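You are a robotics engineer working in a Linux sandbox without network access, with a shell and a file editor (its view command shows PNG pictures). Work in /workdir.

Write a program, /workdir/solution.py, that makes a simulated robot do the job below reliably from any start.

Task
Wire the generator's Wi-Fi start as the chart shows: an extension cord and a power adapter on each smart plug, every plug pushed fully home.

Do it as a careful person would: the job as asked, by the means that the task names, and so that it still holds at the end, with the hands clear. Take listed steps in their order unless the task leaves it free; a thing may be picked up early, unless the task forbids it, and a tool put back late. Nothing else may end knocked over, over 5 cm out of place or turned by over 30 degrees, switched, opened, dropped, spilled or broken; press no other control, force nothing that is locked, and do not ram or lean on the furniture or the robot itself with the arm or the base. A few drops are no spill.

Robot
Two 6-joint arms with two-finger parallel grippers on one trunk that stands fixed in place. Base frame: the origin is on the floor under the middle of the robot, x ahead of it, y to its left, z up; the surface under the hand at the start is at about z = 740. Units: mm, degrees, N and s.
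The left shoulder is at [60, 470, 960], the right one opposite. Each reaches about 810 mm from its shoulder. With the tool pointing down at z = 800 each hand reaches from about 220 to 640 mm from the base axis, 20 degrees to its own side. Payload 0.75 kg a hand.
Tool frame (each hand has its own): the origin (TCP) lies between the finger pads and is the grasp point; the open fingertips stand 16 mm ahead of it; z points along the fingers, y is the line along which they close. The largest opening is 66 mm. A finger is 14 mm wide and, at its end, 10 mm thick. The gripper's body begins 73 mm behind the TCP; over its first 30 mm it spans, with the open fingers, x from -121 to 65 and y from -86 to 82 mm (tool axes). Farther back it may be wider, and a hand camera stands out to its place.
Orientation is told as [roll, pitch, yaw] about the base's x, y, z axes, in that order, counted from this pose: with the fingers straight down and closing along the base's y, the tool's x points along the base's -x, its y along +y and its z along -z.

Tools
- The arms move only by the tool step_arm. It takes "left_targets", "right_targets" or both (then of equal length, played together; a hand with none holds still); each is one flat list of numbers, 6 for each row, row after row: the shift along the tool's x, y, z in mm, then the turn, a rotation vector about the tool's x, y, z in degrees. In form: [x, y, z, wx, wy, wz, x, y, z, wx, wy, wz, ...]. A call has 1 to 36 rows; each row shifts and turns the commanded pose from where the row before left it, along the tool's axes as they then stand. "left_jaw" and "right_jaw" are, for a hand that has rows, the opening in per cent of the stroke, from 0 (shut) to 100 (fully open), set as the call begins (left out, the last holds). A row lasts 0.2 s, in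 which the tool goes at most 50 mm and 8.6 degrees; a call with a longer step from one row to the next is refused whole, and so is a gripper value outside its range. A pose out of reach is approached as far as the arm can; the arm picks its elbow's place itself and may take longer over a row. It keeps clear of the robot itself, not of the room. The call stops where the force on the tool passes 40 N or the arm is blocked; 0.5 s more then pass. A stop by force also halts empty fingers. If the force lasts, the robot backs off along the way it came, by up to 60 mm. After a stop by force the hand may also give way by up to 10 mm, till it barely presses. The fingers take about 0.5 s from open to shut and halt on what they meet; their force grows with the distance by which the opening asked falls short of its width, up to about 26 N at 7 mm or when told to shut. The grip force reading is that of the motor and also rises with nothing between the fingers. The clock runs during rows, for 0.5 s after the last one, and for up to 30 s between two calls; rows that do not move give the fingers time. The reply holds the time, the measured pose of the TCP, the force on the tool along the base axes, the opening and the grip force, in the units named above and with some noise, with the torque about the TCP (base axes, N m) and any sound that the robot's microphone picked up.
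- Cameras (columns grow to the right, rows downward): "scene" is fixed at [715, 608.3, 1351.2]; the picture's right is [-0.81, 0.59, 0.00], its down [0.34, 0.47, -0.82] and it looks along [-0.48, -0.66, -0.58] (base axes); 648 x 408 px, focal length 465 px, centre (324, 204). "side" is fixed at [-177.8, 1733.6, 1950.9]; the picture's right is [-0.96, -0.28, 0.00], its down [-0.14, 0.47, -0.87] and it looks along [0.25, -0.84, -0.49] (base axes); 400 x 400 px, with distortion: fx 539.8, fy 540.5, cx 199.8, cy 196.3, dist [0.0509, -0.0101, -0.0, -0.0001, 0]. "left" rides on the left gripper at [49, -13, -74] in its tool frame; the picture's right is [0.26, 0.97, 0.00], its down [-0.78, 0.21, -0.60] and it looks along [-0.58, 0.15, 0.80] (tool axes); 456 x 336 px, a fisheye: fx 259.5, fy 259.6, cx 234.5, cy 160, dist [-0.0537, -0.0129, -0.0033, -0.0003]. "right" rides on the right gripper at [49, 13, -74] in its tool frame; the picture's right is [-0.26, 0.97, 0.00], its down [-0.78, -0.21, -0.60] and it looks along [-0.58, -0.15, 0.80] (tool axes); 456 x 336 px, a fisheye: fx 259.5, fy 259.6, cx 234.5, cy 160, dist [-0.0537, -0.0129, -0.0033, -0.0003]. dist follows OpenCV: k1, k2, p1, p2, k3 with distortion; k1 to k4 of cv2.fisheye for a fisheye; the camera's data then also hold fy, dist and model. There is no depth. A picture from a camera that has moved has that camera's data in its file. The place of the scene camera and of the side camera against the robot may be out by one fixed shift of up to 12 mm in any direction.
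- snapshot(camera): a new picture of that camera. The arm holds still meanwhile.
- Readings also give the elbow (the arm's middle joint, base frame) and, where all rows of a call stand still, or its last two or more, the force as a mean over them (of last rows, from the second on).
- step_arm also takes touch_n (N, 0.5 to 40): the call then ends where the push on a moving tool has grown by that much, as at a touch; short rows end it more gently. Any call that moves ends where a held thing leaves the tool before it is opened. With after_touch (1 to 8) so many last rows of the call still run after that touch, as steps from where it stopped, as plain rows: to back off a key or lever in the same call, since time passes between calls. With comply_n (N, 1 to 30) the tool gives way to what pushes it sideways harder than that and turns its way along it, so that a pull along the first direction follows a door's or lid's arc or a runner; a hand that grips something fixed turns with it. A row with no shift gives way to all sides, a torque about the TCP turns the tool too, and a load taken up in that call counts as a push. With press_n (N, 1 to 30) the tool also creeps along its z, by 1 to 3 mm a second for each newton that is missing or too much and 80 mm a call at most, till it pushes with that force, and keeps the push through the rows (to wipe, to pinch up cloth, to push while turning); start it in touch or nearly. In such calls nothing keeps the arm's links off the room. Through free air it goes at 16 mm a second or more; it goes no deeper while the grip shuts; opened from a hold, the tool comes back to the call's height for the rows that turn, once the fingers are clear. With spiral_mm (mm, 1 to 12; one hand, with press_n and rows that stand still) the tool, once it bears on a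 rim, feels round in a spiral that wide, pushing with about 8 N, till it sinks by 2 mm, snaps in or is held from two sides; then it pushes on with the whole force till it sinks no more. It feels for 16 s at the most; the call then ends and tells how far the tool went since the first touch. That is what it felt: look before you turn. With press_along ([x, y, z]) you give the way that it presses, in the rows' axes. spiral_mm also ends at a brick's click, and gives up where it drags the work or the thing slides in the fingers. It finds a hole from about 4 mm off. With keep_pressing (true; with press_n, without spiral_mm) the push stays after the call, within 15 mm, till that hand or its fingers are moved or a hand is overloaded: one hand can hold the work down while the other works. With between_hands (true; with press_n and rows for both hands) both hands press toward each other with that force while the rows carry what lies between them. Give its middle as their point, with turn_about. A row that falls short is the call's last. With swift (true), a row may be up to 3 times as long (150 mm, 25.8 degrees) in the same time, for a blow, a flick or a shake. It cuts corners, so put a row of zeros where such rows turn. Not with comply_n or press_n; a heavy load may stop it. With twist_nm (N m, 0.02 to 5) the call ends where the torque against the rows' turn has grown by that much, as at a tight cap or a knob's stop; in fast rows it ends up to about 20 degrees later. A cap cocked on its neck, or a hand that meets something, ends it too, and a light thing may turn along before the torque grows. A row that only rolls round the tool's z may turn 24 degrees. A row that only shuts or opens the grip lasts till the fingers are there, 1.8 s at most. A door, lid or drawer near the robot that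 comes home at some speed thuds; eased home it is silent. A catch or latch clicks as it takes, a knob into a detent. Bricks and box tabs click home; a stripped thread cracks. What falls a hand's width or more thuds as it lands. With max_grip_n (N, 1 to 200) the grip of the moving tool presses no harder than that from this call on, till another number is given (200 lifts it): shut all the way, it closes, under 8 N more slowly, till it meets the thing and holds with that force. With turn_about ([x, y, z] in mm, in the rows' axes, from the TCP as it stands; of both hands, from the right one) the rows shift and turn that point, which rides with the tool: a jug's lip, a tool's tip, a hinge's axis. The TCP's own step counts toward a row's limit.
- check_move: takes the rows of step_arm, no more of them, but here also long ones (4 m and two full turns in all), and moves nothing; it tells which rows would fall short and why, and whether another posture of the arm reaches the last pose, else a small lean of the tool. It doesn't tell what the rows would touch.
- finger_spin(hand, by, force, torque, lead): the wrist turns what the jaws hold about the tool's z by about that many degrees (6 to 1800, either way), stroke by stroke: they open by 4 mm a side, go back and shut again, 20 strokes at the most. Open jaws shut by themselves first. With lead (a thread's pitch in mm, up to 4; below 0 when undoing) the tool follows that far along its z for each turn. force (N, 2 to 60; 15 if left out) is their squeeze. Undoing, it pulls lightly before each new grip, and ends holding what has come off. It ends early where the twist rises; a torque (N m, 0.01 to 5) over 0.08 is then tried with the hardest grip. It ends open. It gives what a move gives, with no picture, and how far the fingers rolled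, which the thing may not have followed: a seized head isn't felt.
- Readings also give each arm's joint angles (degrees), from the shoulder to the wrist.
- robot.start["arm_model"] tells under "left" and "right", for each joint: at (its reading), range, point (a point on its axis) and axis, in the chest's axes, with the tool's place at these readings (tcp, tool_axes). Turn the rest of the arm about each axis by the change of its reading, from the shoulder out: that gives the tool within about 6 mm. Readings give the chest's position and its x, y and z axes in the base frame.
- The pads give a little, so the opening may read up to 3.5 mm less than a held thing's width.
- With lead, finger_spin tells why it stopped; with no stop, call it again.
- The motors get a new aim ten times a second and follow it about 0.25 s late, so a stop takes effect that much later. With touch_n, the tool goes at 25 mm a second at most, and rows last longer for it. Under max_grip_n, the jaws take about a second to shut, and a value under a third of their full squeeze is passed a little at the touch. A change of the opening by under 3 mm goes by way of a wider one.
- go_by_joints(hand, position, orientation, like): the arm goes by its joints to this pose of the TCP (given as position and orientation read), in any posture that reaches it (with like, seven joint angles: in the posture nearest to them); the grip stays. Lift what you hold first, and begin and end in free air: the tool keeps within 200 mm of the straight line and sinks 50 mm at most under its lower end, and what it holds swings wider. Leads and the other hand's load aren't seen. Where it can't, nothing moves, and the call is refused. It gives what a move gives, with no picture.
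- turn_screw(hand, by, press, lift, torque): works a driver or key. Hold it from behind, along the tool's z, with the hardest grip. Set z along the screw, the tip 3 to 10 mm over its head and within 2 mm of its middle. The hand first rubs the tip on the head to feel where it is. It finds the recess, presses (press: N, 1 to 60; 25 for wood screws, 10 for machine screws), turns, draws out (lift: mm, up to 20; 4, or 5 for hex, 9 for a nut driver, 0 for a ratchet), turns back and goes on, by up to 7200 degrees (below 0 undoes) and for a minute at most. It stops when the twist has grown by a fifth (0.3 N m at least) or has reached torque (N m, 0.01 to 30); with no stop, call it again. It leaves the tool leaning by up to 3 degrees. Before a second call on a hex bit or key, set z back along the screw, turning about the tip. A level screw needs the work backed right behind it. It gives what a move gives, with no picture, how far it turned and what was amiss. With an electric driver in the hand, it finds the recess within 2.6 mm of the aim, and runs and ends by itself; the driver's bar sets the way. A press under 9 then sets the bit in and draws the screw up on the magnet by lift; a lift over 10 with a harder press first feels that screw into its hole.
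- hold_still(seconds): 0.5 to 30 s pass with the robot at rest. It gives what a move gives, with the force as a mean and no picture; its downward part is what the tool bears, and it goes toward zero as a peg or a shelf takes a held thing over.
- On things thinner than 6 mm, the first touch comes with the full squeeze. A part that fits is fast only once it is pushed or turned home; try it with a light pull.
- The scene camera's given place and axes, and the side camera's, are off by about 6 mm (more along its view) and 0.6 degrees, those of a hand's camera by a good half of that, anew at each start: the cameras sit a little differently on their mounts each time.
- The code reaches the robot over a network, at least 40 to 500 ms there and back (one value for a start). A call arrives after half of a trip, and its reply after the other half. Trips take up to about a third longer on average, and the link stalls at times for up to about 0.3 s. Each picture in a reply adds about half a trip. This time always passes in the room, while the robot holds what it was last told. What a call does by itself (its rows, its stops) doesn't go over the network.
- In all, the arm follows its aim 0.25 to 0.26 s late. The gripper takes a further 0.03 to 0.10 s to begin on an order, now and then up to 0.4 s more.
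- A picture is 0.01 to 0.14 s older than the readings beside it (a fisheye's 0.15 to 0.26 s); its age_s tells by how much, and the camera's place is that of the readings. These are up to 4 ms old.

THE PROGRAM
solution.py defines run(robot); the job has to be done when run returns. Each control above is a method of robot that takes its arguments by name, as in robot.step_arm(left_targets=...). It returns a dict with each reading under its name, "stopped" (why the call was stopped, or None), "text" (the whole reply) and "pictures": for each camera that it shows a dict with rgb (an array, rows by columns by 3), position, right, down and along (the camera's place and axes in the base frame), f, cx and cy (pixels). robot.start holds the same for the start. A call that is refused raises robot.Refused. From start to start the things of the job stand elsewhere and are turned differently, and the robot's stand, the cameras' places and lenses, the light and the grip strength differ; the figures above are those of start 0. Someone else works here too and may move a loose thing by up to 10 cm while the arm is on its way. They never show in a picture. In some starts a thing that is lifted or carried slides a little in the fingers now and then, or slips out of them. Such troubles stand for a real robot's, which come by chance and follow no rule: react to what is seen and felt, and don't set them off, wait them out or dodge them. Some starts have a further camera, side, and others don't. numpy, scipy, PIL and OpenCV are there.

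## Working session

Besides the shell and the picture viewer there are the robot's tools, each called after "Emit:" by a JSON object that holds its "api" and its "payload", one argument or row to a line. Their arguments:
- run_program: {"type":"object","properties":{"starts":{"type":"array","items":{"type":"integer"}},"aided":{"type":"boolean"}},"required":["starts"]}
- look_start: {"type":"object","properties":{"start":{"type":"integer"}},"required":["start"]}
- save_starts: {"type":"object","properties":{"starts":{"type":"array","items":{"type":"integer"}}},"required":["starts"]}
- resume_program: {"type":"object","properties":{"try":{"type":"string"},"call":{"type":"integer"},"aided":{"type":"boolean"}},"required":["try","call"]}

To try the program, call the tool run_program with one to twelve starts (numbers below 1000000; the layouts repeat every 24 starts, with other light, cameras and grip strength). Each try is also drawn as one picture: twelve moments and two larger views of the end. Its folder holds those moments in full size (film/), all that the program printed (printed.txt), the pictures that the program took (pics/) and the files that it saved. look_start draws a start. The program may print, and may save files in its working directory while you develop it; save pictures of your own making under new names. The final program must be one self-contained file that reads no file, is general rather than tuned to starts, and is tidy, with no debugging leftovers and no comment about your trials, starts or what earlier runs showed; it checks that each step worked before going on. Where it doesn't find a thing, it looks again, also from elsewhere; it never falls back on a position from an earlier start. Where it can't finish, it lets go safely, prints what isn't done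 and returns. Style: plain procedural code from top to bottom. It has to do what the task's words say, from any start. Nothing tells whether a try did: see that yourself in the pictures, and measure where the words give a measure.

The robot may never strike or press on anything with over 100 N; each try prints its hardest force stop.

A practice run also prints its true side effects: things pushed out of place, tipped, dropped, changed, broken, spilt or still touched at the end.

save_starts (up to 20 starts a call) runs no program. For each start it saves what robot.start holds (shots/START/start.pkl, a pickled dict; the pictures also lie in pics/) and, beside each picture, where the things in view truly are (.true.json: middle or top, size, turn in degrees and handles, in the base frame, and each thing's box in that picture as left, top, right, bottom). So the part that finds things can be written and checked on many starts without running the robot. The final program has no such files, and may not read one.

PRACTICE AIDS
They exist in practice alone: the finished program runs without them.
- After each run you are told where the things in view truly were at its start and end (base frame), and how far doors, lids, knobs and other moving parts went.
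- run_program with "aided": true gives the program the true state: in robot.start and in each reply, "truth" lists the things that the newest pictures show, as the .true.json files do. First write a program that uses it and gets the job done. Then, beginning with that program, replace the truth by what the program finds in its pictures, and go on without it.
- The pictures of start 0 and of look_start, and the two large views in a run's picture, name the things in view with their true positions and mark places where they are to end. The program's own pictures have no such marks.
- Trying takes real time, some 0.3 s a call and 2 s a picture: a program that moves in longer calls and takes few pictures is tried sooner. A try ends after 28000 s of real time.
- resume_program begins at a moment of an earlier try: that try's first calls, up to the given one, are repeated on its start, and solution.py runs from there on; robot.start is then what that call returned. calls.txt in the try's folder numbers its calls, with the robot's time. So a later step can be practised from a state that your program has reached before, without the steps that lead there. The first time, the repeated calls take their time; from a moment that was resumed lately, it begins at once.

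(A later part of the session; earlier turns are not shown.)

```bash
cd /workdir; cat src/g_look.py src/d_detect.py
```

```text
# ---------------------------------------------------------------- looking

ALIKE = [('green smart plug',), ('red smart plug',), ('green socket', 'green plug'), ('orange socket', 'orange plug'),
         ('START adapter', 'STOP adapter'), ('START barrel', 'STOP barrel')]
CORD_PLUGS = ('green plug', 'orange plug')
MOUNTS = {'left': pose((48.55, -12.87, -73.9), (-31.147, -23.986, 72.427)),
          'right': pose((48.55, 12.87, -73.9), (-25.684, -33.359, 100.793))}
BIAS_SPREAD = np.array([.7, .7, .7, 2, 2, 2])


def find_mount(hand, view):
    """Notes where the camera truly sits on the hand, if this view shows the open fingertips better than any before."""
    arm, shape, given = ARMS[hand], fingers(STROKE), inverse(MOUNTS[hand])
    for T in search(view, shape, [pose((0, 0, depth)) @ given for depth in (-10, -5, 0, 5, 10)], 28):
        found = fit(view, shape, T, (4, 4, 4, .3, .3, .3), prior=given)
        if found['match'] > arm['mount match']:
            arm['mount'], arm['mount match'] = inverse(found['T']), found['match']


def place_camera(view):
    arm = ARMS[view['hand']]
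    view['tool'] = forward(view['hand'], view['joints'] + arm['bias'])
    view['camera'] = view['tool'] @ arm['mount']
    view['maps'] = {}


def look(hand, picture=None):
    """A view from a hand's camera, with what the two hands hide in it."""
    view = develop(picture or listen(ROBOT['robot'].snapshot(camera=hand))['pictures'][hand])
    view.update(hand=hand, joints=read_joints(hand))
    place_camera(view)
    other = inverse(view['camera']) @ tool_now(OTHER[hand])
    body = {'solids': [(carry(T, brick(low, high)), None) for T, low, high, _ in HAND_BLOCKS]}
    view['covering'] = (covers(fingers(opening_now(hand)), inverse(ARMS[hand]['mount']))
                        + covers(fingers(opening_now(OTHER[hand])), other) + covers(body, other))
    pixels = np.dstack(np.indices(view['blank'].shape)[::-1])
    view['masked'] = view['blank'] | hidden(rays(view, pixels), view['covering'], .015)
    return view


def look_at(hand, point, direction, distance):
    """Takes a view of a point from as steeply above as the arm can, leaning about the given way."""
    room, points = obstacles(hands=[OTHER[hand]]), hand_points(STROKE)
    for swing, tilt in sorted(product((0, 25, -25, 50, -50, 90, -90), (25, 10, -5, -20)),
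                              key=lambda choice: abs(choice[0]) / 40 - choice[1] / 15):
        T = leaning((0, 0, 0), direction + swing, tilt)
        T = pose(point - carry(T @ MOUNTS[hand], np.multiply((0, -.17, .985), distance))) @ T
        if ease(hand, [T, raised(T, -25)], points, room) > .7:
            travel(hand, T, **jaw(hand, STROKE))
            return look(hand)
    return None


def park(hand):
    T = leaning((330, 330 * SIDE[hand], 930), -90 * SIDE[hand], 35)
    if length(offset(inverse(T) @ tool_now(hand))) > 25:
        travel(hand, T, **jaw(hand, STROKE))


def sightings(views, name):
    """Everything that the views show of this thing's kind."""
    shape = shape_of(name)
    if family(name) == 'cord':
        shape = SHAPES[name.replace('plug', 'socket')]
    expected = [PLACES[other] for names in ALIKE if name in names for other in names if other in PLACES]
    return [found for view in views for found in detect(view, shape, family(name) == 'cord', expected)
            if family(name) != 'cord' or not mated(found)]


def plausible(name, found, within):
    """Whether a sighting lies at about the right height, and not on the chart."""
    shape = SHAPES[kind_of(name)]
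    centre = middle(shape, seen_pose(found))
    height = seen_pose(found)[2, 3] - BENCH - shape['rest']
    if name in FIXTURES:
        return abs(height) < within and centre[1] * SIDE[FIXTURES[name]] > 80
    on_chart = centre[0] > 650
    if 'chart' in PLACES:
        x, y, _ = carry(inverse(PLACES['chart']), centre)
        on_chart = x > 5 and abs(y) < 225
    return -within < height < within + 30 and not on_chart


def assign(names, seen, least):
    """Gives the best distinct sightings to the loose ones among things that look alike; returns those it placed."""
    shape = SHAPES[kind_of(names[0])]
    held = [arm['holds'] for arm in ARMS.values()]
    loose = [name for name in names if name not in SEATS and name not in held]
    taken = [middle(shape, PLACES[name]) for name in names if name not in loose]
    chosen = []
    for found in sorted(seen, key=lambda found: -found['quality']):
        centre = middle(shape, seen_pose(found))
        if (found['quality'] > least and plausible(names[0], found, 10) and len(chosen) < len(loose)
                and all(length(centre - other) > 20 for other in taken)):
            taken.append(centre)
            chosen.append(found)

    def cost(name, found):
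        way = min(length(seen_pose(found)[:3, 3] - PLACES[name][:3, 3]), 150) if name in PLACES else 0
        return way + (100 * prong_match(found) * (1 if 'socket' in name else -1) if family(name) == 'cord' else 0)

    order = min(permutations(loose, len(chosen)), key=lambda order: sum(map(cost, order, chosen)))
    pairs = [(name, found) for name, found in zip(order, chosen) if family(name) != 'cord' or cost(name, found) < 135]
    for name, found in pairs:
        note_place(name, grounded(shape, found))
    return [name for name, _ in pairs]


def calibrate_arms(marks):
    """Finds the joints' biases under which all sightings of each flat thing agree and lie level on the bench."""
    names = sorted({name for name, _ in marks})
    starts = {name: seen_pose(found) for name, found in sorted(marks, key=lambda mark: mark[1]['quality'])}
    views = {id(found['view']): found['view'] for _, found in marks}
    noise = np.diag([1, 1, 2, .5, .5, .5])
    weights = [np.linalg.cholesky(np.linalg.inv(np.linalg.inv(found['H'] + 1e-4 * np.eye(6)) + noise)).T
               for _, found in marks]

    def misses(values):
        biases = dict(zip(SIDE, values[:12].reshape(2, 6)))
        cameras = {key: forward(view['hand'], view['joints'] + biases[view['hand']]) @ ARMS[view['hand']]['mount']
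                   for key, view in views.items()}
        lying = {name: pose((x, y, BENCH + SHAPES[kind_of(name)]['rest']), (0, 0, yaw))
                 for name, (x, y, yaw) in zip(names, values[12:].reshape(-1, 3))}
        return np.concatenate([values[:12] / np.tile(BIAS_SPREAD, 2)] + [
            weight @ offset(inverse(cameras[id(found['view'])] @ found['T']) @ lying[name])
            for weight, (name, found) in zip(weights, marks)])

    values = np.concatenate([ARMS[hand]['bias'] for hand in SIDE]
                            + [(*starts[name][:2, 3], heading(starts[name])) for name in names])
    for loss in ('soft_l1', 'cauchy'):
        values = least_squares(misses, values, loss=loss, max_nfev=15).x
    for hand, bias in zip(SIDE, values[:12].reshape(2, 6)):
        ARMS[hand]['bias'] = bias


def find_chart(views):
    yaws = np.arange(-40, 41, 2)
    scores = sum(tally(view, SHAPES['chart'], yaws) for view in views)
    k, i, j = np.unravel_index(np.argmax(scores), scores.shape)
    PLACES['chart'] = pose((*GRID[i, j], BENCH), (0, 0, yaws[k]))


def find_bench(views):
    votes = sum(plan_view(view, 'bench', 0) for view in views)
    EDGES['near'] = GRID[np.argmin(np.cumsum(votes.sum(1))), 0, 0]
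    EDGES['left'] = GRID[0, np.argmax(np.cumsum(votes.sum(0))), 1]


def note_cords(view):
    """Renews the map of each cord that lies still, wherever the view shows the bench from steeply above."""
    sight = CORD_GRID - view['camera'][:3, 3]
    steep = np.linalg.norm(sight, axis=-1) < -1.8 * sight[..., 2]
    held = [end for arm in ARMS.values() if arm['holds'] for end, _ in cord_ends(arm['holds'])]
    for colour, material in (('green', 'moss'), ('orange', 'orange')):
        if not any(colour in end for end in held):
            shown = plan_view(view, material, 3.5) * steep
            things = [cover for name, T in PLACES.items() if family(name) != 'cord' or colour in name
                      for cover in covers(SHAPES[kind_of(name)], inverse(view['camera']) @ T)]
            cord = shown > 0
            cord[cord] = ~hidden(carry(inverse(view['camera']), CORD_GRID[cord]), things, .015)
            _, pieces, sizes, _ = cv2.connectedComponentsWithStats(np.uint8(cord))
            CORDS[colour] = np.where(shown, cord & (sizes[pieces, cv2.CC_STAT_AREA] > 10), CORDS.get(colour, False))


def interpret(views, seen):
    """Calibrates the arms on what the survey saw and places everything; tells whether all was found."""
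    PLACES.clear()
    marks = [(name, found) for name in ('outlet', 'relay', 'green smart plug', 'red smart plug')
             for view in views for found in sorted(seen[name], key=lambda found: -found['quality'])
             if found['view'] is view and found['quality'] > .5 and plausible(name, found, 25)]
    for _ in range(2):
        calibrate_arms(list({(name, id(found['view'])): (name, found) for name, found in marks[::-1]}.values()))
        for view in views:
            place_camera(view)
        PLACES.clear()
        find_chart(views)
        marks = []
        for names in ALIKE + [(name,) for name in FIXTURES]:
            marks += [(name, found) for name in assign(names, seen[names[0]], .55) if family(name) != 'cord'
                      for found in sorted(seen[names[0]], key=lambda found: -found['quality'])
                      if found['quality'] > .5 and length(offset(inverse(PLACES[name]) @ seen_pose(found))) < 20]
    return len(PLACES) == 13


def pair_leads():
    """Each adapter lies side by side with its own barrel plug; the nearer pair is taken for START."""
    adapters = sorted((PLACES['START adapter'], PLACES['STOP adapter']), key=lambda T: T[0, 3])
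    barrels = min(permutations((PLACES['START barrel'], PLACES['STOP barrel'])), key=lambda order: sum(
        np.sqrt(length(offset(inverse(a) @ b) - (0, -64, -9, 0, 0, 0))) for a, b in zip(adapters, order)))
    for label, adapter_pose, barrel_pose in zip(('START', 'STOP'), adapters, barrels):
        PLACES[label + ' adapter'], PLACES[label + ' barrel'] = adapter_pose, barrel_pose


def survey(views):
    """Looks over the bench with both hands, again from other sides while anything is missing."""
    spots_to_see = {'left': [(380, 140, -90), (550, 200, 180), (480, 0, -100), (400, 60, 190)],
                    'right': [(360, -220, 90), (550, -290, 180), (520, -160, 100), (480, -20, 100)]}
    seen = {name: sightings(views, name) for name in [names[0] for names in ALIKE] + list(FIXTURES)}
    for swing, distance in ((0, 270), (-35, 220), (30, 300)):
        for hand in SIDE:
            for x, y, direction in spots_to_see[hand]:
                view = look_at(hand, np.array((x, y, BENCH + 20)), direction + swing * SIDE[hand], distance)
                if view:
                    views.append(view)
                    find_mount(hand, view)
                    for name in seen:
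                        seen[name] += sightings([view], name)
                    view['maps'].clear()
            park(hand)
        if interpret(views, seen):
            pair_leads()
            find_bench(views)
            for box in FIXTURES:
                PLACES[box] = pose((*PLACES[box][:2, 3], BENCH + SHAPES[box]['rest']), (0, 0, heading(PLACES[box])))
            for view in views:
                note_cords(view)
            return True
    return False


def glance(hand, name, point, swing=0, distance=200):
    """Looks at a point and notes all that lies there; tells whether the named thing was among it."""
    view = look_at(hand, point, (swing - 90) * SIDE[hand], distance)
    if not view:
        return False
    placed = [other for names in ALIKE if any(other not in SEATS for other in names)
              for other in assign(names, sightings([view], names[0]), .58 if name in names else .66)]
    note_cords(view)
    return name in placed


def find(hand, name):
    """Looks for a thing where it was last seen, then round about."""
    last = middle(SHAPES[kind_of(name)], PLACES[name])
    near = [((0, 0), 0, 200), ((0, 0), -50, 270), ((-60, 70), 0, 250), ((-60, -70), 0, 250), ((70, 0), -90, 250)]
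    trips = [(hand, last + (*shift, 0), swing, distance) for shift, swing, distance in near]
    trips += [(looker, np.array((x, y * SIDE[looker], BENCH)), 0, 280) for looker in (hand, OTHER[hand])
              if not ARMS[looker]['holds'] for x in (320, 450, 580) for y in (0, 170, 340)]
    for looker, point, swing, distance in trips:
        if looker != hand:
            park(hand)
        seen = glance(looker, name, point, swing, distance)
        if looker != hand:
            park(looker)
        if seen:
            return
    raise Trouble(f'the {name} is nowhere to be seen')


def begin(robot):
    ROBOT.update(robot=robot, reply=robot.start)
    for record in (PLACES, SEATS, LOOSE, RELEASES, CORDS, HEARD):
        record.clear()
    for hand in SIDE:
        ARMS[hand] = {'aim': read_joints(hand), 'bias': np.zeros(6), 'holds': None, 'grasp': None, 'lead': USUAL_LEAD,
                      'mount': MOUNTS[hand], 'mount match': 0}
        find_mount(hand, develop(robot.start['pictures'][hand]))
    return [look(hand, robot.start['pictures'][hand]) for hand in SIDE]


# ---------------------------------------------------------------- finding shapes on the bench

BENCH = 740.
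CELL = 3.
GRID = np.stack(np.meshgrid(np.arange(150, 801, CELL), np.arange(-600, 541, CELL), indexing='ij'), -1)


def materials(view):
    """For each material, where the picture shows it."""
    if 'materials' not in view:
        r, g, b = cv2.split(np.log(cv2.GaussianBlur(view['rgb'], (0, 0), .6) + .05))
        warm, sunny, light = r - g, g - b, (r + g + b) / 3
        greenish = (sunny - warm > .22) & (warm < -.08) & (sunny > .02)
        plain = (abs(warm) < .16) & (abs(sunny) < .2) & (warm + sunny > -.24)
        view['materials'] = {
            'orange': (warm > .1) & (sunny > .25), 'red': (warm > .22) & (sunny < .25),
            'green': greenish & (g > -.1), 'white': plain & (light > .15),
            'moss': (sunny - warm > .13) & (warm < -.07) & (sunny > .02) & (g < .35),
            'black': (light < -.75) & ~greenish | plain & (light < .25),
            'card': (abs(warm - .03) < .1) & (abs(sunny - .12) < .17) & (light > -.15),
            'bench': (warm + sunny < -.24) & (sunny < -.05) & (light > -.75)}
    return view['materials']


def plan_view(view, material, height):
    """A map of the plane at this height: 1 where it shows the material, -1 where not, 0 where it is out of sight."""
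    if height not in view['maps']:
        seen = carry(inverse(view['camera']), np.dstack([GRID, np.full(GRID.shape[:2], BENCH + height)]))
        pixels = project(view, seen)
        view['maps'][height] = pixels, (sample(view['masked'], pixels) == 0) & (seen[..., 2] > 30)
    pixels, shown = view['maps'][height]
    return np.int8(shown) * (2 * np.int8(sample(np.uint8(materials(view)[material]), pixels)) - 1)


def tally(view, shape, yaws):
    """How well the shape's spots agree with the picture, from -1 to 1, for each yaw and cell of the grid."""
    pad = int(max(length(point) for point, _, _ in shape['spots']) / CELL) + 2
    planes = {key: np.pad(plan_view(view, key[0], key[1] + shape['rest']), pad)
              for key in {(material, point[2]) for point, material, _ in shape['spots']}}
    scores = np.zeros((len(yaws), *GRID.shape[:2]), np.int8)
    for score, yaw in zip(scores, yaws):
        R = turn((0, 0, yaw))
        for point, material, sign in shape['spots']:
            i, j = np.round((R @ point)[:2] / CELL).astype(int) + pad
            score += sign * planes[material, point[2]][i:i + score.shape[0], j:j + score.shape[1]]
    return scores / np.float32(len(shape['spots']))


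def candidates(view, shape, count):
    """Poses in which the shape may lie, by its colours."""
    yaws = np.arange(0, 360, 10)
    scores = tally(view, shape, yaws)
    for _ in range(count):
        k, i, j = np.unravel_index(np.argmax(scores), scores.shape)
        if scores[k, i, j] < .4:
            return
        yield pose((*GRID[i, j], BENCH + shape['rest']), (0, 0, yaws[k]))
        scores[np.arange(k - 4, k + 5) % len(yaws), max(i - 7, 0):i + 8, max(j - 7, 0):j + 8] = 0


def colour_share(view, shape, T, sign=1):
    """The share of the shape's visible spots of this sign that agree with the picture."""
    chosen = [spot for spot in shape['spots'] if spot[2] == sign and spot[1] != 'bench']
    pixels = project(view, carry(T, np.reshape([point for point, _, _ in chosen], (-1, 3))))
    cols, rows = np.clip(np.round(pixels).astype(int), 0, np.subtract(view['masked'].shape[::-1], 1)).T
    agree = [materials(view)[material][row, col] == (sign > 0)
             for (_, material, _), row, col in zip(chosen, rows, cols) if not view['masked'][row, col]]
    return np.mean(agree) if agree else float(sign < 0)


def refine(view, shape, guess, radius, spread, turns=((0, 0, 0),), covering=()):
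    """The best fit of a shape near a guess in the base frame, searched within a radius in pixels."""
    start = inverse(view['camera']) @ guess
    covering = view['covering'] + list(covering)
    poses = [start @ pose(rotation=vector) for vector in turns]
    if radius:
        poses = search(view, shape, poses, radius, covering, keep=2)
    fits = [fit(view, shape, T, spread, covering) for T in poses]
    best = max(fits, key=lambda found: found['match'], default={'T': start, 'match': 0., 'share': 0.})
    return {**best, 'view': view}


def seen_pose(found):
    return found['view']['camera'] @ found['T']


def grounded(shape, found):
    """A sighting's pose, slid along the line of sight toward the bench by as much as its distance may be wrong."""
    T = seen_pose(found)
    sight = middle(shape, T) - found['view']['camera'][:3, 3]
    height = middle(shape, T)[2] - BENCH - shape['rest']
    return pose(sight * np.clip(height / max(-sight[2], 1), -.04, .025)) @ T


def middle(shape, T):
    return carry(T, shape['solids'][0][0].mean(0) * (1, 1, 0))


def prong_match(found):
    """From -1 to 1: whether a pair of prongs shows in front of a cord's end."""
    covering = found['view']['covering'] + covers(SHAPES['green socket'], found['T'])
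    match, share = edge_equations(found['view'], {'solids': BLADES, 'marks': []}, found['T'], covering, 1.)[2:]
    return np.clip((match - .3) * 4, -1, 1) * share


def mated(found):
    """Whether a cord's end has a smart plug on it."""
    T = seen_pose(found)
    front = inverse(found['view']['camera']) @ level(T) @ pose(rotation=(0, 0, 180))
    return any(colour_share(found['view'], SHAPES[colour + ' smart plug'], front) > .7 for colour in ('green', 'red'))


def detect(view, shape, round_shape, expected):
    """Fits of the shape where it is expected or its colours suggest it. A round shape may lie on its side or askew."""
    turns = [(roll, 0, yaw) for yaw in (-8, 0, 8) for roll in ((0, 90) if round_shape else (0,))]
    spread = (12, 12, 12, 10, 6, 12) if round_shape else (12, 12, 12, 3, 3, 12)
    about_face = pose(middle(shape, np.eye(4)) * (2, 2, 0), (0, 0, 180))
    results = []
    for guess in [*expected, *candidates(view, shape, 5)]:
        found = refine(view, shape, guess, 8, spread, turns)
        if found['match'] > .45 and not round_shape:
            found = max(found, refine(view, shape, seen_pose(found) @ about_face, 0, spread), key=lambda f: f['match'])
        if found['match'] > .5 and found['share'] > .55 and colour_share(view, shape, found['T']) > .55:
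            sight = seen_pose(found)[:3, 3] - view['camera'][:3, 3]
            steep = min(1, -sight[2] / length(sight) + .2)
            apart = min(1, colour_share(view, shape, found['T'], -1) + .25)
            results.append({**found, 'quality': found['match'] * found['share'] ** .5 * steep * apart})
    return results
```

```bash
cd /workdir; cat src/e_arms.py src/b_shapes.py; cat hook.py t.py mk.sh sm.sh tr.sh vp.sh; cat s16.py
```

```text
# ---------------------------------------------------------------- the arms
# Joint angles and tool poses are the true ones: the readings plus the bias that the cameras reveal.

SIDE = {'left': 1., 'right': -1.}
OTHER = {'left': 'right', 'right': 'left'}
LINKS = [(2, (0, 0, 0)), (1, (60, 0, 300)), (1, (0, 0, 0)), (0, (300, 0, 0)), (1, (0, 0, 0)), (0, (200, 0, 0))]
WRIST_TO_TOOL = np.array([[0., 0, 1], [0, 1, 0], [-1, 0, 0]])
LOWEST = np.array([-170, -100, -85, -170, 8, -170.])
HIGHEST = np.array([170, 68, 85, 170, 120, 170.])
STIFFNESS = np.array([150, 300, 300, 60, 130, 12.5])  # N m a radian
FRICTION = np.array([.16, 1., .35, .1, .17, .1])  # degrees by which a joint trails its aim
SAG = np.array([.05, -.7, .2, 0, -.1, 0])
USUAL_LEAD = np.array([SAG - FRICTION, SAG + FRICTION])  # of the aim over the joint, turning either way
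LEAD_SPREAD = np.array([.5, .8, .8, 1.5, .8, 1.2])
STROKE = 66.2
ROBOT = {}
ARMS = {}
HEARD = set()


class Trouble(Exception):
    """A step went wrong and has to be tried again."""


def attempt_to(action, *arguments):
    try:
        action(*arguments)
    except Trouble as trouble:
        print(f'Trouble: {trouble}.')
        return False
    return True


def frames(hand, joints):
    """The frame of each joint and, last, of the tool."""
    result = [pose((60, 470 * SIDE[hand], 960))]
    for (axis, link), angle in zip(LINKS, joints):
        R = turn(np.eye(3)[axis] * angle)
        result.append(result[-1] @ pose(R @ link, R))
    return result[:-1] + [result[-1] @ pose(rotation=WRIST_TO_TOOL)]


def forward(hand, joints):
    return frames(hand, joints)[-1]


def solve(hand, T):
    """Joint angles for a tool pose. One out of reach gets a stretched elbow, beyond its range."""
    wrist = T[:3, 3] - 200 * T[:3, 2] - (60, 470 * SIDE[hand], 960)
    upper, bend, span = np.hypot(60, 300), np.arctan2(60, 300), length(wrist)
    shoulder = np.arccos(min((upper ** 2 + span ** 2 - 300 ** 2) / (2 * upper * span), 1))
    elbow = np.arccos(max((upper ** 2 + 300 ** 2 - span ** 2) / (2 * upper * 300), -1))
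    rise = np.arctan2(wrist[2], length(wrist[:2]))
    q = np.degrees([np.arctan2(wrist[1], wrist[0]), np.pi / 2 - rise - shoulder - bend, np.pi / 2 - elbow + bend])
    R = (turn((0, 0, q[0])) @ turn((0, q[1] + q[2], 0))).T @ T[:3, :3] @ WRIST_TO_TOOL.T
    return np.r_[q, np.degrees([np.arctan2(R[1, 0], -R[2, 0]), np.arccos(np.clip(R[0, 0], -1, 1)),
                                np.arctan2(R[0, 1], R[0, 2])])]


def solve_near(hand, T, joints):
    """The same for a pose close to a posture. Rather than swing right round, the wrist stays at its limit."""
    q = solve(hand, T)
    q[[3, 5]] = np.clip(joints + wrap(q - joints), -174, 174)[[3, 5]]
    return q


def slack(joints):
    """Degrees left to the nearest limit. A nearly stretched elbow counts as one."""
    return min((joints - LOWEST).min(), (HIGHEST - joints).min(), (joints[2] + 72) / 2.5)


def twist(hand, T):
    """How far the wrist is wound up at a tool pose, in degrees."""
    return solve(hand, T)[[3, 5]].sum() * SIDE[hand]


def jacobian(hand, joints, point):
    """Shift (mm a radian) and turn of a point that rides with the tool, for each joint, in base axes."""
    chain = frames(hand, joints)
    axes = np.array([T[:3, axis] for T, (axis, _) in zip(chain, LINKS)])
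    return np.c_[np.cross(axes, point - np.array([T[:3, 3] for T in chain[:-1]])), axes].T


def leaning(position, direction, tilt):
    """A tool pose with the fingers leaning toward a direction. A positive tilt puts the camera on top."""
    return pose(position, turn((0, 0, direction + 180)) @ turn((0, tilt, 0)) @ np.diag([-1., 1, -1]))


def raised(T, height):
    return pose((0, 0, height)) @ T


def read_joints(hand):
    reply = ROBOT['reply']
    R = Rotation.from_euler('xyz', reply[hand + '_orientation'], degrees=True).as_matrix()
    return solve(hand, pose(reply[hand + '_position'], R @ np.diag([-1., 1, -1])))


def joints_now(hand):
    return read_joints(hand) + ARMS[hand]['bias']


def tool_now(hand):
    return forward(hand, joints_now(hand))


def opening_now(hand):
    return ROBOT['reply'][hand + '_opening']


def force_now(hand):
    return np.array(ROBOT['reply'][hand + '_force'])


def aim_for(hand, joints, way=0):
    """The aim that leaves the joints at these angles when each comes from the given way (-1 to 1)."""
    low, high = ARMS[hand]['lead']
    return joints - ARMS[hand]['bias'] + (low + high) / 2 + (high - low) / 2 * way


def divide(hand, waypoints, pace):
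    """Joint angles along the waypoints in steps of at most pace mm, and a turn to match."""
    path = []
    for a, b in zip(waypoints, waypoints[1:]):
        poses = [forward(hand, a + (b - a) * t) for t in np.linspace(0, 1, 9)]
        steps = np.array([offset(inverse(p) @ q) for p, q in zip(poses, poses[1:])]) * 8
        count = int(max(np.linalg.norm(steps[:, :3], axis=1).max() / pace, abs(b - a).max() / 12,
                        np.linalg.norm(steps[:, 3:], axis=1).max() / min(7, pace / 2))) + 1
        path += [a + (b - a) * (k + 1) / count for k in range(count)]
    return path


def listen(reply):
    """A plug snaps as it goes home, and pops as it is pulled out."""
    HEARD.update(sound for sound in ('snap', 'pop') if sound in str(reply.get('heard')))
    return reply


def drive(aims, pace=35, rest=2, **options):
    """Takes one or both arms through lists of aims."""
    paths = {hand: divide(hand, [ARMS[hand]['aim']] + list(aims[hand]), pace) for hand in aims}
    count = max(map(len, paths.values())) + rest
    for first in range(0, count, 36):
        parts = {hand: (path + path[-1:] * count)[first:min(first + 36, count)] for hand, path in paths.items()}
        for hand, part in parts.items():
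            poses = [forward(hand, q) for q in [ARMS[hand]['aim']] + part]
            options[hand + '_targets'] = [float(v) for a, b in zip(poses, poses[1:]) for v in offset(inverse(a) @ b)]
        try:
            reply = ROBOT['reply'] = listen(ROBOT['robot'].step_arm(**options))
        except ROBOT['robot'].Refused as refusal:
            raise Trouble(f'a move was refused ({refusal})')
        failure = reply['stopped'] or 'out of reach' in reply['text'] and 'the arm fell short'
        for hand, part in parts.items():
            ARMS[hand]['aim'] = read_joints(hand) if failure else part[-1]
        if failure:
            raise Trouble(failure)


def jaw(hand, opening):
    return {hand + '_jaw': float(np.clip(100 * opening / STROKE, 0, 100))}


def grip(hand, opening):
    drive({hand: [ARMS[hand]['aim']]}, rest=4, **jaw(hand, opening))


def learn_lead(hand, way, gain):
    """Notes how far the joints that have just turned the given way trail their aims.
    What friction cannot explain is put down to the aim itself, which is known only by adding up the steps."""
    arm = ARMS[hand]
    miss = np.clip(arm['aim'] - aim_for(hand, joints_now(hand), way), -1, 1)
    lead = arm['lead'] + gain * miss * np.where([way < 0, way > 0], 1, .5)
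    arm['lead'] = np.clip(lead, USUAL_LEAD - LEAD_SPREAD, USUAL_LEAD + LEAD_SPREAD)
    arm['aim'] = arm['aim'] - np.where(way < 0, *(lead - arm['lead']))


def follow(hand, waypoints, pace=35, **options):
    """Goes through lists of joint angles in free air."""
    changes = np.diff([joints_now(hand)] + list(waypoints), axis=0)
    drive({hand: [aim_for(hand, q, np.clip(change / .05, -1, 1)) for q, change in zip(waypoints, changes)]},
          pace, **options)


def line(hand, start, end):
    """Joint angles along a straight line between two tool poses."""
    change = offset(inverse(start) @ end)
    count = int(length(change[:3]) / 20 + length(change[3:]) / 10) + 1
    path = [solve(hand, start)]
    for k in range(count):
        path.append(solve_near(hand, start @ step(change * (k + 1) / count), path[-1]))
    return path[1:]


def go_straight(hand, T, pace=15, **options):
    follow(hand, line(hand, tool_now(hand), T), pace, **options)


def run_up(hand, T, direction, attempt):
    """Comes to a pose with every joint turning the way it will go on along a direction, so friction is repeatable."""
    q = solve_near(hand, T, joints_now(hand))
    rate = solve_near(hand, pose(direction) @ T, q) - q
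    way = np.where(rate < 0, -1., 1.)
    back = way * np.maximum(8 * abs(rate), (.3, 1.2, .6, .8, .5, .8))
    approach = [aim_for(hand, q - back * share, way) for share in (1, .75, .5, .33, .2, .08, 0)]
    drive({hand: [aim_for(hand, q - back, -way)] * 2 + approach}, pace=12)
    learn_lead(hand, way, max(.9 / (1 + .6 * attempt), .3))


def onward(hand, T):
    """The aims that continue a run-up to a pose."""
    return [ARMS[hand]['aim'] + q - joints_now(hand) for q in line(hand, tool_now(hand), T)]


def give(hand, point, force):
    """How far the joints' aims must lead to push with a force (N) at a point."""
    return np.degrees(jacobian(hand, joints_now(hand), point)[:3].T @ force / 1000 / STIFFNESS)


def relax(hands):
    """Lets the arms stay where they are without pushing."""
    drive({hand: [aim_for(hand, joints_now(hand))] for hand in hands}, pace=4)


# ---------------------------------------------------------------- the things, in mm
# A shape is a set of convex solids and flat marks, with spots that show (1) or lack (-1) a material when it lies flat.
# A connector's x axis points the way it is pushed in (a socket's: the way it faces) from the middle of its
# mating face. A box's z axis points out of its sockets.

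def corners(wide, high, radius):
    """Outline of a rectangle with rounded corners, from its half sizes."""
    arc = np.radians(np.linspace(0, 90, 5))
    return np.array([(sx * (wide - radius) + radius * np.cos(a), sy * (high - radius) + radius * np.sin(a))
                     for k, (sx, sy) in enumerate([(1, 1), (-1, 1), (-1, -1), (1, -1)]) for a in arc + k * np.pi / 2])


def loft(*sections):
    """A solid through cross sections (x, half width, half height, corner radius)."""
    return np.array([(x, y, z) for x, *size in sections for y, z in corners(*size)])


def block(low, high, radius):
    """A box with rounded edges."""
    middle, half = np.add(low, high) / 2, np.subtract(high, low) / 2
    return middle + loft(*[(way * (half[0] - radius + radius * np.sin(a)), half[1] - cut, half[2] - cut, radius - cut)
                           for way in (-1, 1) for a in np.radians([0, 30, 60, 85])
                           for cut in [radius * (1 - np.cos(a))]])


def rod(*sections):
    return loft(*[(x, radius, radius, radius - .01) for x, radius in sections])


def patch(x0, x1, y0, y1, z):
    return np.array([(x0, y0, z), (x1, y0, z), (x1, y1, z), (x0, y1, z)], float)


def plate(y, *size):
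    return np.c_[corners(*size) + (0, y), np.zeros(20)]


def spots(material, sign, xs, ys, z):
    return [((x, y, z), material, sign) for x in xs for y in ys]


def slots(x, way):
    return [(np.array([(x, y - 1.3, -3.9), (x, y + 1.3, -3.9), (x, y + 1.3, 3.9), (x, y - 1.3, 3.9)])[::way], 'hole')
            for y in (-6.35, 6.35)]


BLADES = [(patch(0, 15.2, y - .8, y + .8, 3.15), 'white') for y in (-6.35, 6.35)]
SOCKET_GAP = 31.1


def cord_end(mix, prongs):
    body = loft((0, 12.2, 9.65, 4.3), (-1.1, 13.3, 10.75, 5.4), (-19.7, 13.25, 10.15, 4.8), (-31.1, 9.7, 8.1, 5.45))
    tail = loft((-31.1, 9.85, 8.7, 5.45), (-51.4, 6, 6, 5.99))
    return {'solids': [(body, mix), (tail, mix), (rod((-50, 4), (-60, 5)), None)] + (BLADES if prongs else []),
            'marks': [] if prongs else slots(0, 1), 'rest': 10.5,
            'spots': spots(mix, 1, (-4, -11, -18, -25), (-7, 0, 7), 3) + spots(mix, 1, (-32, -39, -46), (0,), 3)
            + spots(mix, -1, (-4, -18), (-20, 20), 3) + spots(mix, -1, (-44, -56), (-14, 14), 3)
            + spots(mix, -1, (8,), (-9, 0, 9), 3)}


def smart_plug(mix):
    body = np.vstack([block((-37.1, -25.8, -15.5), (0, 19.8, 15.85), 2.85),
                      block((-37.1, -23.8, -13.9), (0, 35.95, 9.8), 2.85)])
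    return {'solids': [(body, 'white')] + BLADES,
            'marks': [(patch(-34, -3.25, -19.45, 10.2, 15.95), mix)] + slots(-37.1, -1), 'rest': 15.5,
            'spots': spots(mix, 1, (-30, -25, -12, -7), (-15, -5, 6), 15)
            + spots('white', 1, (-30, -18, -7), (15, 22, 29), 15) + spots('bench', 1, (-52, 14), (-18, 22), 0)
            + spots('bench', 1, (-18,), (-38, 48), 0)}


def adapter():
    return {'solids': [(block((-35.9, -27.7, -15), (0, 27.7, 15), 2.4), 'black'),
                       (rod((-35.9, 3.5), (-47, 2.5)), None)] + BLADES, 'marks': [], 'rest': 15.,
            'spots': spots('black', 1, (-32, -18, -4), (-24, -10, 10, 24), 3) + spots('black', 1, (-42, -47), (0,), 3)
            + spots('black', -1, (-47, 11), (-20, 20), 3) + spots('black', -1, (-28, -8), (-39, 39), 3)
            + spots('black', -1, (8, 13), (0,), 3)}


def barrel():
    body = loft((0, 5.5, 5.5, 2), (-.85, 6.3, 6.3, 2.8), (-25, 6.3, 6.3, 2.8), (-25.85, 5.5, 5.5, 2))
    return {'solids': [(body, 'black'), (rod((-25.85, 3.7), (-37, 2)), 'black'),
                       (rod((0, 1.4), (7.3, 1.4), (8.5, .4)), 'white'), (rod((-36, 1.6), (-43, 2)), None)],
            'marks': [], 'rest': 6.4,
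            'spots': spots('black', 1, (-3, -9, -16, -22), (-3, 3), 2) + spots('black', 1, (-29, -34), (0,), 2)
            + spots('black', -1, (-4, -14, -24), (-12, 12), 2) + spots('black', -1, (-36,), (-9, 9), 2)
            + spots('black', -1, (6, 11), (0,), 2)}


def labels(x):
    """START lies toward a box's -y, STOP toward its +y."""
    return [(patch(x, x + 16.85, y - 21.95, y + 21.95, .1), mix)
            for y, mix in ((-SOCKET_GAP, 'green'), (SOCKET_GAP, 'red'))]


def label_spots(x):
    across, along = (x + 2.5, x + 14.5), np.arange(13, 50, 12)
    return (spots('green', 1, across, -along, 0) + spots('red', 1, across, along, 0)
            + spots('bench', -1, (-15, 20), (-54, 0, 54), 0))


def outlet():
    marks = labels(-40.45)
    for y in (-SOCKET_GAP, SOCKET_GAP):
        marks += [(patch(-3.9, 3.9, y + side - 1.35, y + side + 1.35, 0), 'hole') for side in (-6.35, 6.35)]
        marks += [(plate(y, 16.05, 18.55, 11.65), 'bright')]
    return {'solids': [(block((-44.75, -61.85, -38.2), (28.8, 61.85, .1), 1.1), 'white')], 'marks': marks,
            'rest': 38.2, 'spots': label_spots(-40.45)}


def relay():
    holes = [(plate(y, 3.07, 3.07, 3.06), 'hole') for y in (-SOCKET_GAP, SOCKET_GAP)]
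    return {'solids': [(block((-47.5, -62.25, -37.45), (26.95, 62.25, 0), 4.85), 'white')],
            'marks': labels(-39.45) + holes, 'rest': 37.45, 'spots': label_spots(-39.45)}


def chart():
    """The easel, from the middle of its lower front edge."""
    across = range(-195, 196, 30)
    return {'solids': [(np.array([(x, y, z) for x, z in ((0, 0), (153, 265), (193, 0)) for y in (-210., 210)]), None)],
            'marks': [], 'rest': 0.,
            'spots': spots('card', 1, (4,), across, 7) + spots('card', -1, (-7,), across, 0)
            + [spot for z in (7, 40, 80) for spot in spots('card', 1, (.58 * z,), (-203, -190, 190, 203), z)
               + spots('card', -1, (.58 * z,), (-230, -217, 217, 230), z)]}


def fingers(opening):
    """The two fingers in the tool's axes. Only their tips are matched; the rest just hides things."""
    tip = [(-1.87, .1, 17.02), (8.17, .1, 17.02), (7.62, 2.09, 18.13)]
    waist = [(16, 18.3, -22), (-6.5, 11.35, -22), (-15.7, 3.85, -22), (11.85, 4.9, -22)]
    base = [(-26.3, 6.75, -52), (14, 7.75, -45), (19.7, 26, -40), (-10, 20, -52)]
    root = [(x, y, z) for x, z in ((24, -40), (31, -52), (25, -75), (-20, -75), (-22, -52)) for y in (7, 32)]
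    return {'solids': [(np.add(points, (0, opening / 2, 0)) * (1, side, 1), mix) for side in (1, -1)
                       for points, mix in ((tip + waist, 'black'), (waist + base, None), (root, None))], 'marks': []}


SHAPES = {'green socket': cord_end('moss', False), 'green plug': cord_end('moss', True),
          'orange socket': cord_end('orange', False), 'orange plug': cord_end('orange', True),
          'green smart plug': smart_plug('green'), 'red smart plug': smart_plug('red'),
          'adapter': adapter(), 'barrel': barrel(), 'outlet': outlet(), 'relay': relay(), 'chart': chart()}


# ================= development hook
import pickle, time, sys, traceback
np.set_printoptions(precision=1, suppress=True, linewidth=200)
DEV = {'call': 0, 'depth': 0, 'log': [], 'quiet': 0, 'out': open('trace.txt', 'w', buffering=1), 't0': time.time(), 'states': {}}
def note(*a): print('%4d %5.0f' % (DEV['call'], ROBOT['reply']['time'] if ROBOT else 0), ' ' * DEV['depth'], *a, file=DEV['out'])
class Spy:
    def __init__(s, r): s.r, s.start, s.Refused = r, r.start, r.Refused
    def snapshot(s, **k):
        r = s.r.snapshot(**k); DEV['call'] += 1; DEV['truth'] = r.get('truth'); return r
    def step_arm(s, **k):
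        if DEV['call'] > 820: raise RuntimeError('development cutoff')
        r = s.r.step_arm(**k); DEV['call'] += 1
        extra = [l for l in r['text'].split('\n') if not l.startswith(('time', 'left_', 'right_', 'chest', 'left joints', 'right joints', 'truth', 'stops so far'))]
        if extra: note('TEXT', extra)
        if DEV.get('loud'):
            ROBOT['reply'] = r
            note('   ', *[f"{h[0]} p{tool_now(h)[:3,3]} F{np.array(r[h+'_force'])} o{r[h+'_opening']}" for h in SIDE if h + '_targets' in k])
        return r
def brief(v):
    if isinstance(v, (dict, list)): return ''
    if isinstance(v, Grasp): return 'G(%s f%d s%d t%d)' % (v.point, v.facing, v.swing, v.tilt)
    if isinstance(v, np.ndarray) and v.shape == (4, 4): return '%s/%.0f' % (v[:3, 3].round(), heading(v))
    return str(v) if isinstance(v, (str, int, bool, float, np.ndarray)) else '.'
def traced(name, loud=False, after=None):
    f = globals()[name]
    def g(*a, **k):
        note(name, *map(brief, a)); DEV['depth'] += 1; was = DEV.get('loud'); DEV['loud'] = loud or was
        try:
            r = f(*a, **k)
            if after: after(r, *a)
            return r
        except Trouble as t:
            if not hasattr(t, 'told'): note('TROUBLE', t); t.told = True
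            raise
        finally: DEV['depth'] -= 1; DEV['loud'] = was
    globals()[name] = g
def plain_arms(): return pickle.loads(pickle.dumps({h: {**a, 'hold': tuple(a.get('hold') or ())} for h, a in ARMS.items()}))
def overlay(view, shape, T, cov):
    e = outline(view, shape, T, cov, spacing=2.5)
    if len(e['pixels']):
        m, c = find_edges(view, e, 1.); view['entry']['dots'].append((np.float32(e['pixels']), (c > .3) & (abs(m) < 1)))
_look, _refine, _fit_pair, _detect = look, refine, fit_pair, detect
def look(hand, picture=None):
    view = _look(hand, picture); f = sys._getframe(1)
    tag = f.f_back.f_code.co_name if f.f_code.co_name[0] == '<' else f.f_code.co_name
    view['entry'] = {'call': DEV['call'], 'hand': hand, 'tag': tag, 'dots': [], 'joints': view['joints'], 'camera': view['camera'], 'truth': DEV.get('truth'),
                     'arms': plain_arms(), 'reply': {k: v for k, v in ROBOT['reply'].items() if k not in ('pictures', 'truth', 'arm_model')}, 'cords': {c: np.packbits(m) for c, m in CORDS.items()}, 'places': dict(PLACES), 'seats': dict(SEATS)}
    DEV['log'].append(view['entry']); return view
def detect(view, shape, *r):
    DEV['quiet'] += 1; R = _detect(view, shape, *r); DEV['quiet'] -= 1
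    for f in R: overlay(view, shape, f['T'], view['covering'])
    return R
def refine(view, shape, guess, *a, **k):
    f = _refine(view, shape, guess, *a, **k)
    if not DEV['quiet']:
        if view['entry']['tag'] != 'measure': overlay(view, shape, f['T'], view['covering'])
        note('fit m%.2f sh%.2f' % (f['match'], f['share']), 'd', offset(inverse(guess) @ seen_pose(f)))
    return f
def fit_pair(views, shapes, poses, priors, spreads, *a):
    P, m = _fit_pair(views, shapes, poses, priors, spreads, *a)
    for k, v in enumerate(views):
        own = P[k + 1]; oth = own @ (inverse(P[0]) if k else P[0])
        overlay(v, shapes[k], own, v['covering'] + (covers(shapes[1 - k], oth) if len(views) > 1 else [])); overlay(v, shapes[1 - k], oth, v['covering'] + covers(shapes[k], own))
        v['entry']['pair'] = (poses, priors, P)
    note('pair', np.round(m, 2).tolist(), 'dX', offset(inverse(priors[0]) @ P[0]), 'slip', *[offset(inverse(a) @ b) for a, b in zip(priors[1:], P[1:])])
    return P, m
_measure = measure
def measure(hand, host, link, *a):
    link = _measure(hand, host, link, *a); home = anchor(host) @ link @ DEV['seat']
    note('tips', prong_tips(hand, home), 'ang', angles(inverse(home) @ held_pose(hand)))
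    return link
_insert = insert
def insert(hand, host, seat):
    DEV['seat'] = seat; return _insert(hand, host, seat)
def checkpoint(*a):
    DEV['states'][DEV['call']] = pickle.dumps((PLACES, SEATS, plain_arms())); note('checkpoint')
def restore(robot, folder, call):
    D = pickle.load(open(f'/workdir/runs/{folder}/log.pkl', 'rb'))
    P, S, A = pickle.loads(D['states'][call]) if call in D['states'] else [(l['places'], l['seats'], l['arms']) for l in D['log'] if l['call'] == call][0]
    for a in A.values(): a['hold'] = a['hold'] and Grasp(*a['hold'])
    PLACES.update(P); SEATS.update(S); ARMS.update(A); DEV['call'] = call
    ROBOT.update(robot=robot, reply=robot.start)
for n in ('recover', 'find', 'rearrange', 'fetch', 'make_way', 'bring_closer', 'make_room', 'hand_over', 'put_down', 'let_go', 'park', 'lay_down', 'sight', 'enter', 'within_reach', 'stand_by', 'uncover', 'tow', 'unbury'): traced(n)
for n in ('plug_into_box', 'join', 'pick', 'insert'): traced(n, after=checkpoint)
traced('push', True); traced('slide'); traced('check_plug')
traced('survey', after=lambda r, *a: (note(r, EDGES, ARMS['left']['bias'], ARMS['right']['bias'], *[f'{n} {brief(T)}' for n, T in PLACES.items()]), checkpoint()))
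traced('take', after=lambda r, h, *a: note('opening', opening_now(h)))
traced('glance'); traced('meeting', after=lambda r, *a: note('meet', brief(r[1]), brief(r[2])))
traced('check_grasp', after=lambda r, h, *a: note('pads', carry(inverse(ARMS[h]['grasp']), (0, 0, 8)), 'lean %.0f' % np.degrees(np.arcsin(ARMS[h]['grasp'][2, 0]))))
_run_up = run_up
def run_up(hand, T, *d):
    _run_up(hand, T, *d); note('run_up miss', offset(inverse(T) @ tool_now(hand)))
_grip, _onward = grip, onward
def onward(hand, T): DEV['goal'] = T; return _onward(hand, T)
def grip(hand, opening):
    if opening == 0: note('before shutting: miss (base)', tool_now(hand)[:3, 3] - DEV['goal'][:3, 3], 'F', np.array(ROBOT['reply'][hand + '_force']))
    _grip(hand, opening)
def developing(f):
    def g(robot):
        try: f(Spy(robot))
        except Exception: print(traceback.format_exc()[-900:])
        finally:
            note('end: real %.0f s, cpu %.0f s, mem %d' % (time.time() - DEV['t0'], time.process_time(), __import__('resource').getrusage(0).ru_maxrss / 1000))
            pickle.dump({'log': DEV['log'], 'states': DEV['states']}, open('log.pkl', 'wb'))
    return g
run = developing(run)
#!/bin/bash
# no arguments: the final program; else the sources with the given development files
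cd /workdir; cat src/*.py "$@" > solution.py; python3 -m py_compile solution.py
#!/bin/bash
# summary of a run's traces
for d in /workdir/runs/$1_start*; do echo "== $(basename $d) $(tail -1 $d/trace.txt | sed 's/  */ /g') | $(grep -c 'heard: snap' $d/trace.txt) snaps | $(tail -1 $d/printed.txt | cut -c1-120)"; grep "TROUBLE\|heard: pop\|heard: thud" $d/trace.txt | sed 's/  */ /g; s/TROUBLE //' | cut -d' ' -f2,4- | cut -c1-80 | head -${2:-8}; done
#!/bin/bash
# tr.sh RUN FROM TO
awk -v a=$2 -v b=$3 '$1>=a && $1<=b' /workdir/runs/$1/trace.txt | grep -v "checkpoint\| sight \|within_reach\|check_grasp" | sed 's/  */ /g; s/\[ /[/g; s/ \]/]/g; s/-0\. /0 /g; s/\. / /g' | cut -d' ' -f2,4- | cut -c1-${4:-150}
#!/bin/bash
cd /workdir; (python3 s16.py 'range(0,24,2)' 0 > /tmp/o0 2>&1 &  python3 s16.py 'range(1,24,2)' 1 > /tmp/o1 2>&1; wait); sort -n /tmp/o0 /tmp/o1 | sed 's/fetch /f/g; s/ by / /g'; echo fetches $(cat /tmp/o0 /tmp/o1 | grep -o fetch | wc -l) old $(cat /tmp/p0 /tmp/p1 | grep -o fetch | wc -l)
exec(open('off.py').read())
L=layouts(); fake(0)
TOOL={}; row=[]
PARK={h:leaning((330, 330 * SIDE[h], 930), -90 * SIDE[h], 35) for h in SIDE}
def tool_now(h): return TOOL[h]
def opening_now(h): return ARMS[h]['hold'].width if ARMS[h]['holds'] else 66
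def travel(h,T,*a,**k): TOOL[h]=T
def find(*a):
    for c in ('green','orange'):
        M=np.zeros(GRID.shape[:2],np.uint8); P=[]
        if any(c in e for a in ARMS.values() if a['holds'] for e,_ in cord_ends(a['holds'])): continue
        for e,w in ((c+' plug',1),(c+' socket',-1)):
            if PLACES[e][2,3]<770: P+=list(carry(PLACES[e],[(-62,0,0),(-170,0,0),(-250,0,0)][::w]))
        cv2.polylines(M,[np.int32((np.array(P)[:,1::-1]-GRID[0,0,::-1])/3*16)],False,1,2,8,4); CORDS[c]=M>0
RNG=np.random.default_rng(0); NOISE=float(__import__('os').environ.get('NOISE',0))
def glance(*a,**k): pass
def relax(*a): pass
def check_grasp(*a): pass
def insert(hand,host,seat): TOOL[hand]=backed_off(hand,anchor(host)@next((ARMS[h]['grasp'] for h in holders(host)),PLACES[host])@seat,0)
def take(h,n,g,working):
    TOOL[h]=grasp_pose(n,PLACES[n],g); ARMS[h].update(holds=n,grasp=inverse(grasp_pose(n,PLACES[n],g._replace(swing=0)))@PLACES[n],hold=g._replace(swing=0))
    for e,_ in cord_ends(n): CORDS.pop(e.split()[0],None)
    if not working: row.append('fetch %s %s %s#%s'%(h[0],n,'' if g.point[0] in (-14,-12,-18,-18.5) else g.point[0],TRIED[-1][1] if TRIED else ''))
    elif grasp_ease(h,n,PLACES[n],g,obstacles([n]))<=0: row.append('nudge '+n)
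def put_down(h,T):
    n=ARMS[h]['holds']; d=length(T[:2,3]-PLACES[n][:2,3])
    if d>50 or family(n)=='cord': row.append('(%s by %d)'%(n,d) if family(n)!='cord' else '(%s/%d>%s/%d)'%(PLACES[n][:2,3].round().astype(int),heading(PLACES[n]),T[:2,3].round().astype(int),heading(settled(n,T,ARMS[h]['hold']))))
    if family(n)=='cord': T=settled(n,T,ARMS[h]['hold'])@pose((-40,0,0),(0,0,RNG.normal(0,NOISE)))@pose((40,0,0))
    PLACES.update({e:towed(e,n,T)@pose((RNG.normal(0,NOISE),RNG.normal(0,NOISE),0),(0,0,RNG.normal(0,NOISE/2))) for e in loose_twins(n)})
    note_place(n,T); ARMS[h]['holds']=None
def let_go(h): ARMS[h]['holds']=None
_m=meeting
def meeting(host,seat):
    r=_m(host,seat); T=r[1]@ARMS['left']['grasp']; d=T[:3,3]-PLACES[host][:3,3]
    if 'socket' in host and (length(d[:2])>70 or d[2]>65): row.append('meet %s %s'%(host,d.round()))
    return r
ims=[]; SHOTS=[]
_re=rearrange
def rearrange(h,n,f):
    if n in CORD_PLUGS: SHOTS.append((s,n,topview(PLACES,.42,[(cord_points([]),(200,0,0))])))
    return _re(h,n,f)
for s in eval(sys.argv[1]):
    t0=time.time()
    PLACES.clear(); SEATS.clear(); PLACES.update(L[s][0]); PLACES.setdefault('outlet',pose((0,522,.7))@PLACES['relay']); row.clear(); TOOL.update(PARK)
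    for a in ARMS.values(): a['holds']=None
    a=topview(PLACES,.3); EDGES.update(near=PLACES['outlet'][0,3]-345,left=PLACES['outlet'][1,3]+338); find()
    jobs = {f'{label} barrel': (plug_into_box, f'{label} barrel', 'relay', label) for label in ('START', 'STOP')}
    chains = [('START', 'green', 'green smart plug'), ('STOP', 'orange', 'red smart plug')]
    for label, colour, smart in chains:
        jobs[f'{label} adapter'] = (join, smart, 180, f'{label} adapter', pose((-37.1, 0, 0)))
        jobs[f'{colour} socket'] = (join, f'{colour} socket', 0, smart, pose(rotation=(0, 0, 180)))
    for label, colour, _ in chains[::-1]:
        jobs[f'{colour} plug'] = (plug_into_box, f'{colour} plug', 'outlet', label)
    for n,(j,*r) in jobs.items():
        LAID.clear(); TRIED.clear()
        try: j(*r)
        except Trouble as t:
            row.append('**%s**'%t)
            for x in ARMS.values(): x['holds']=None
        TOOL.update(PARK)
    print(s,'%.0fs'%(time.time()-t0),'; '.join(row).replace(' smart plug','S').replace('orange','or'),flush=True)
    ims.append(np.vstack([a,topview(PLACES,.3)]))
if SHOTS: mont([x[2] for x in SHOTS],4,'/workdir/v/b%s.png'%sys.argv[2],1,['%d %s'%x[:2] for x in SHOTS])
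pickle.dump(ims,open('/tmp/ims%s.pkl'%sys.argv[2],'wb'))
```

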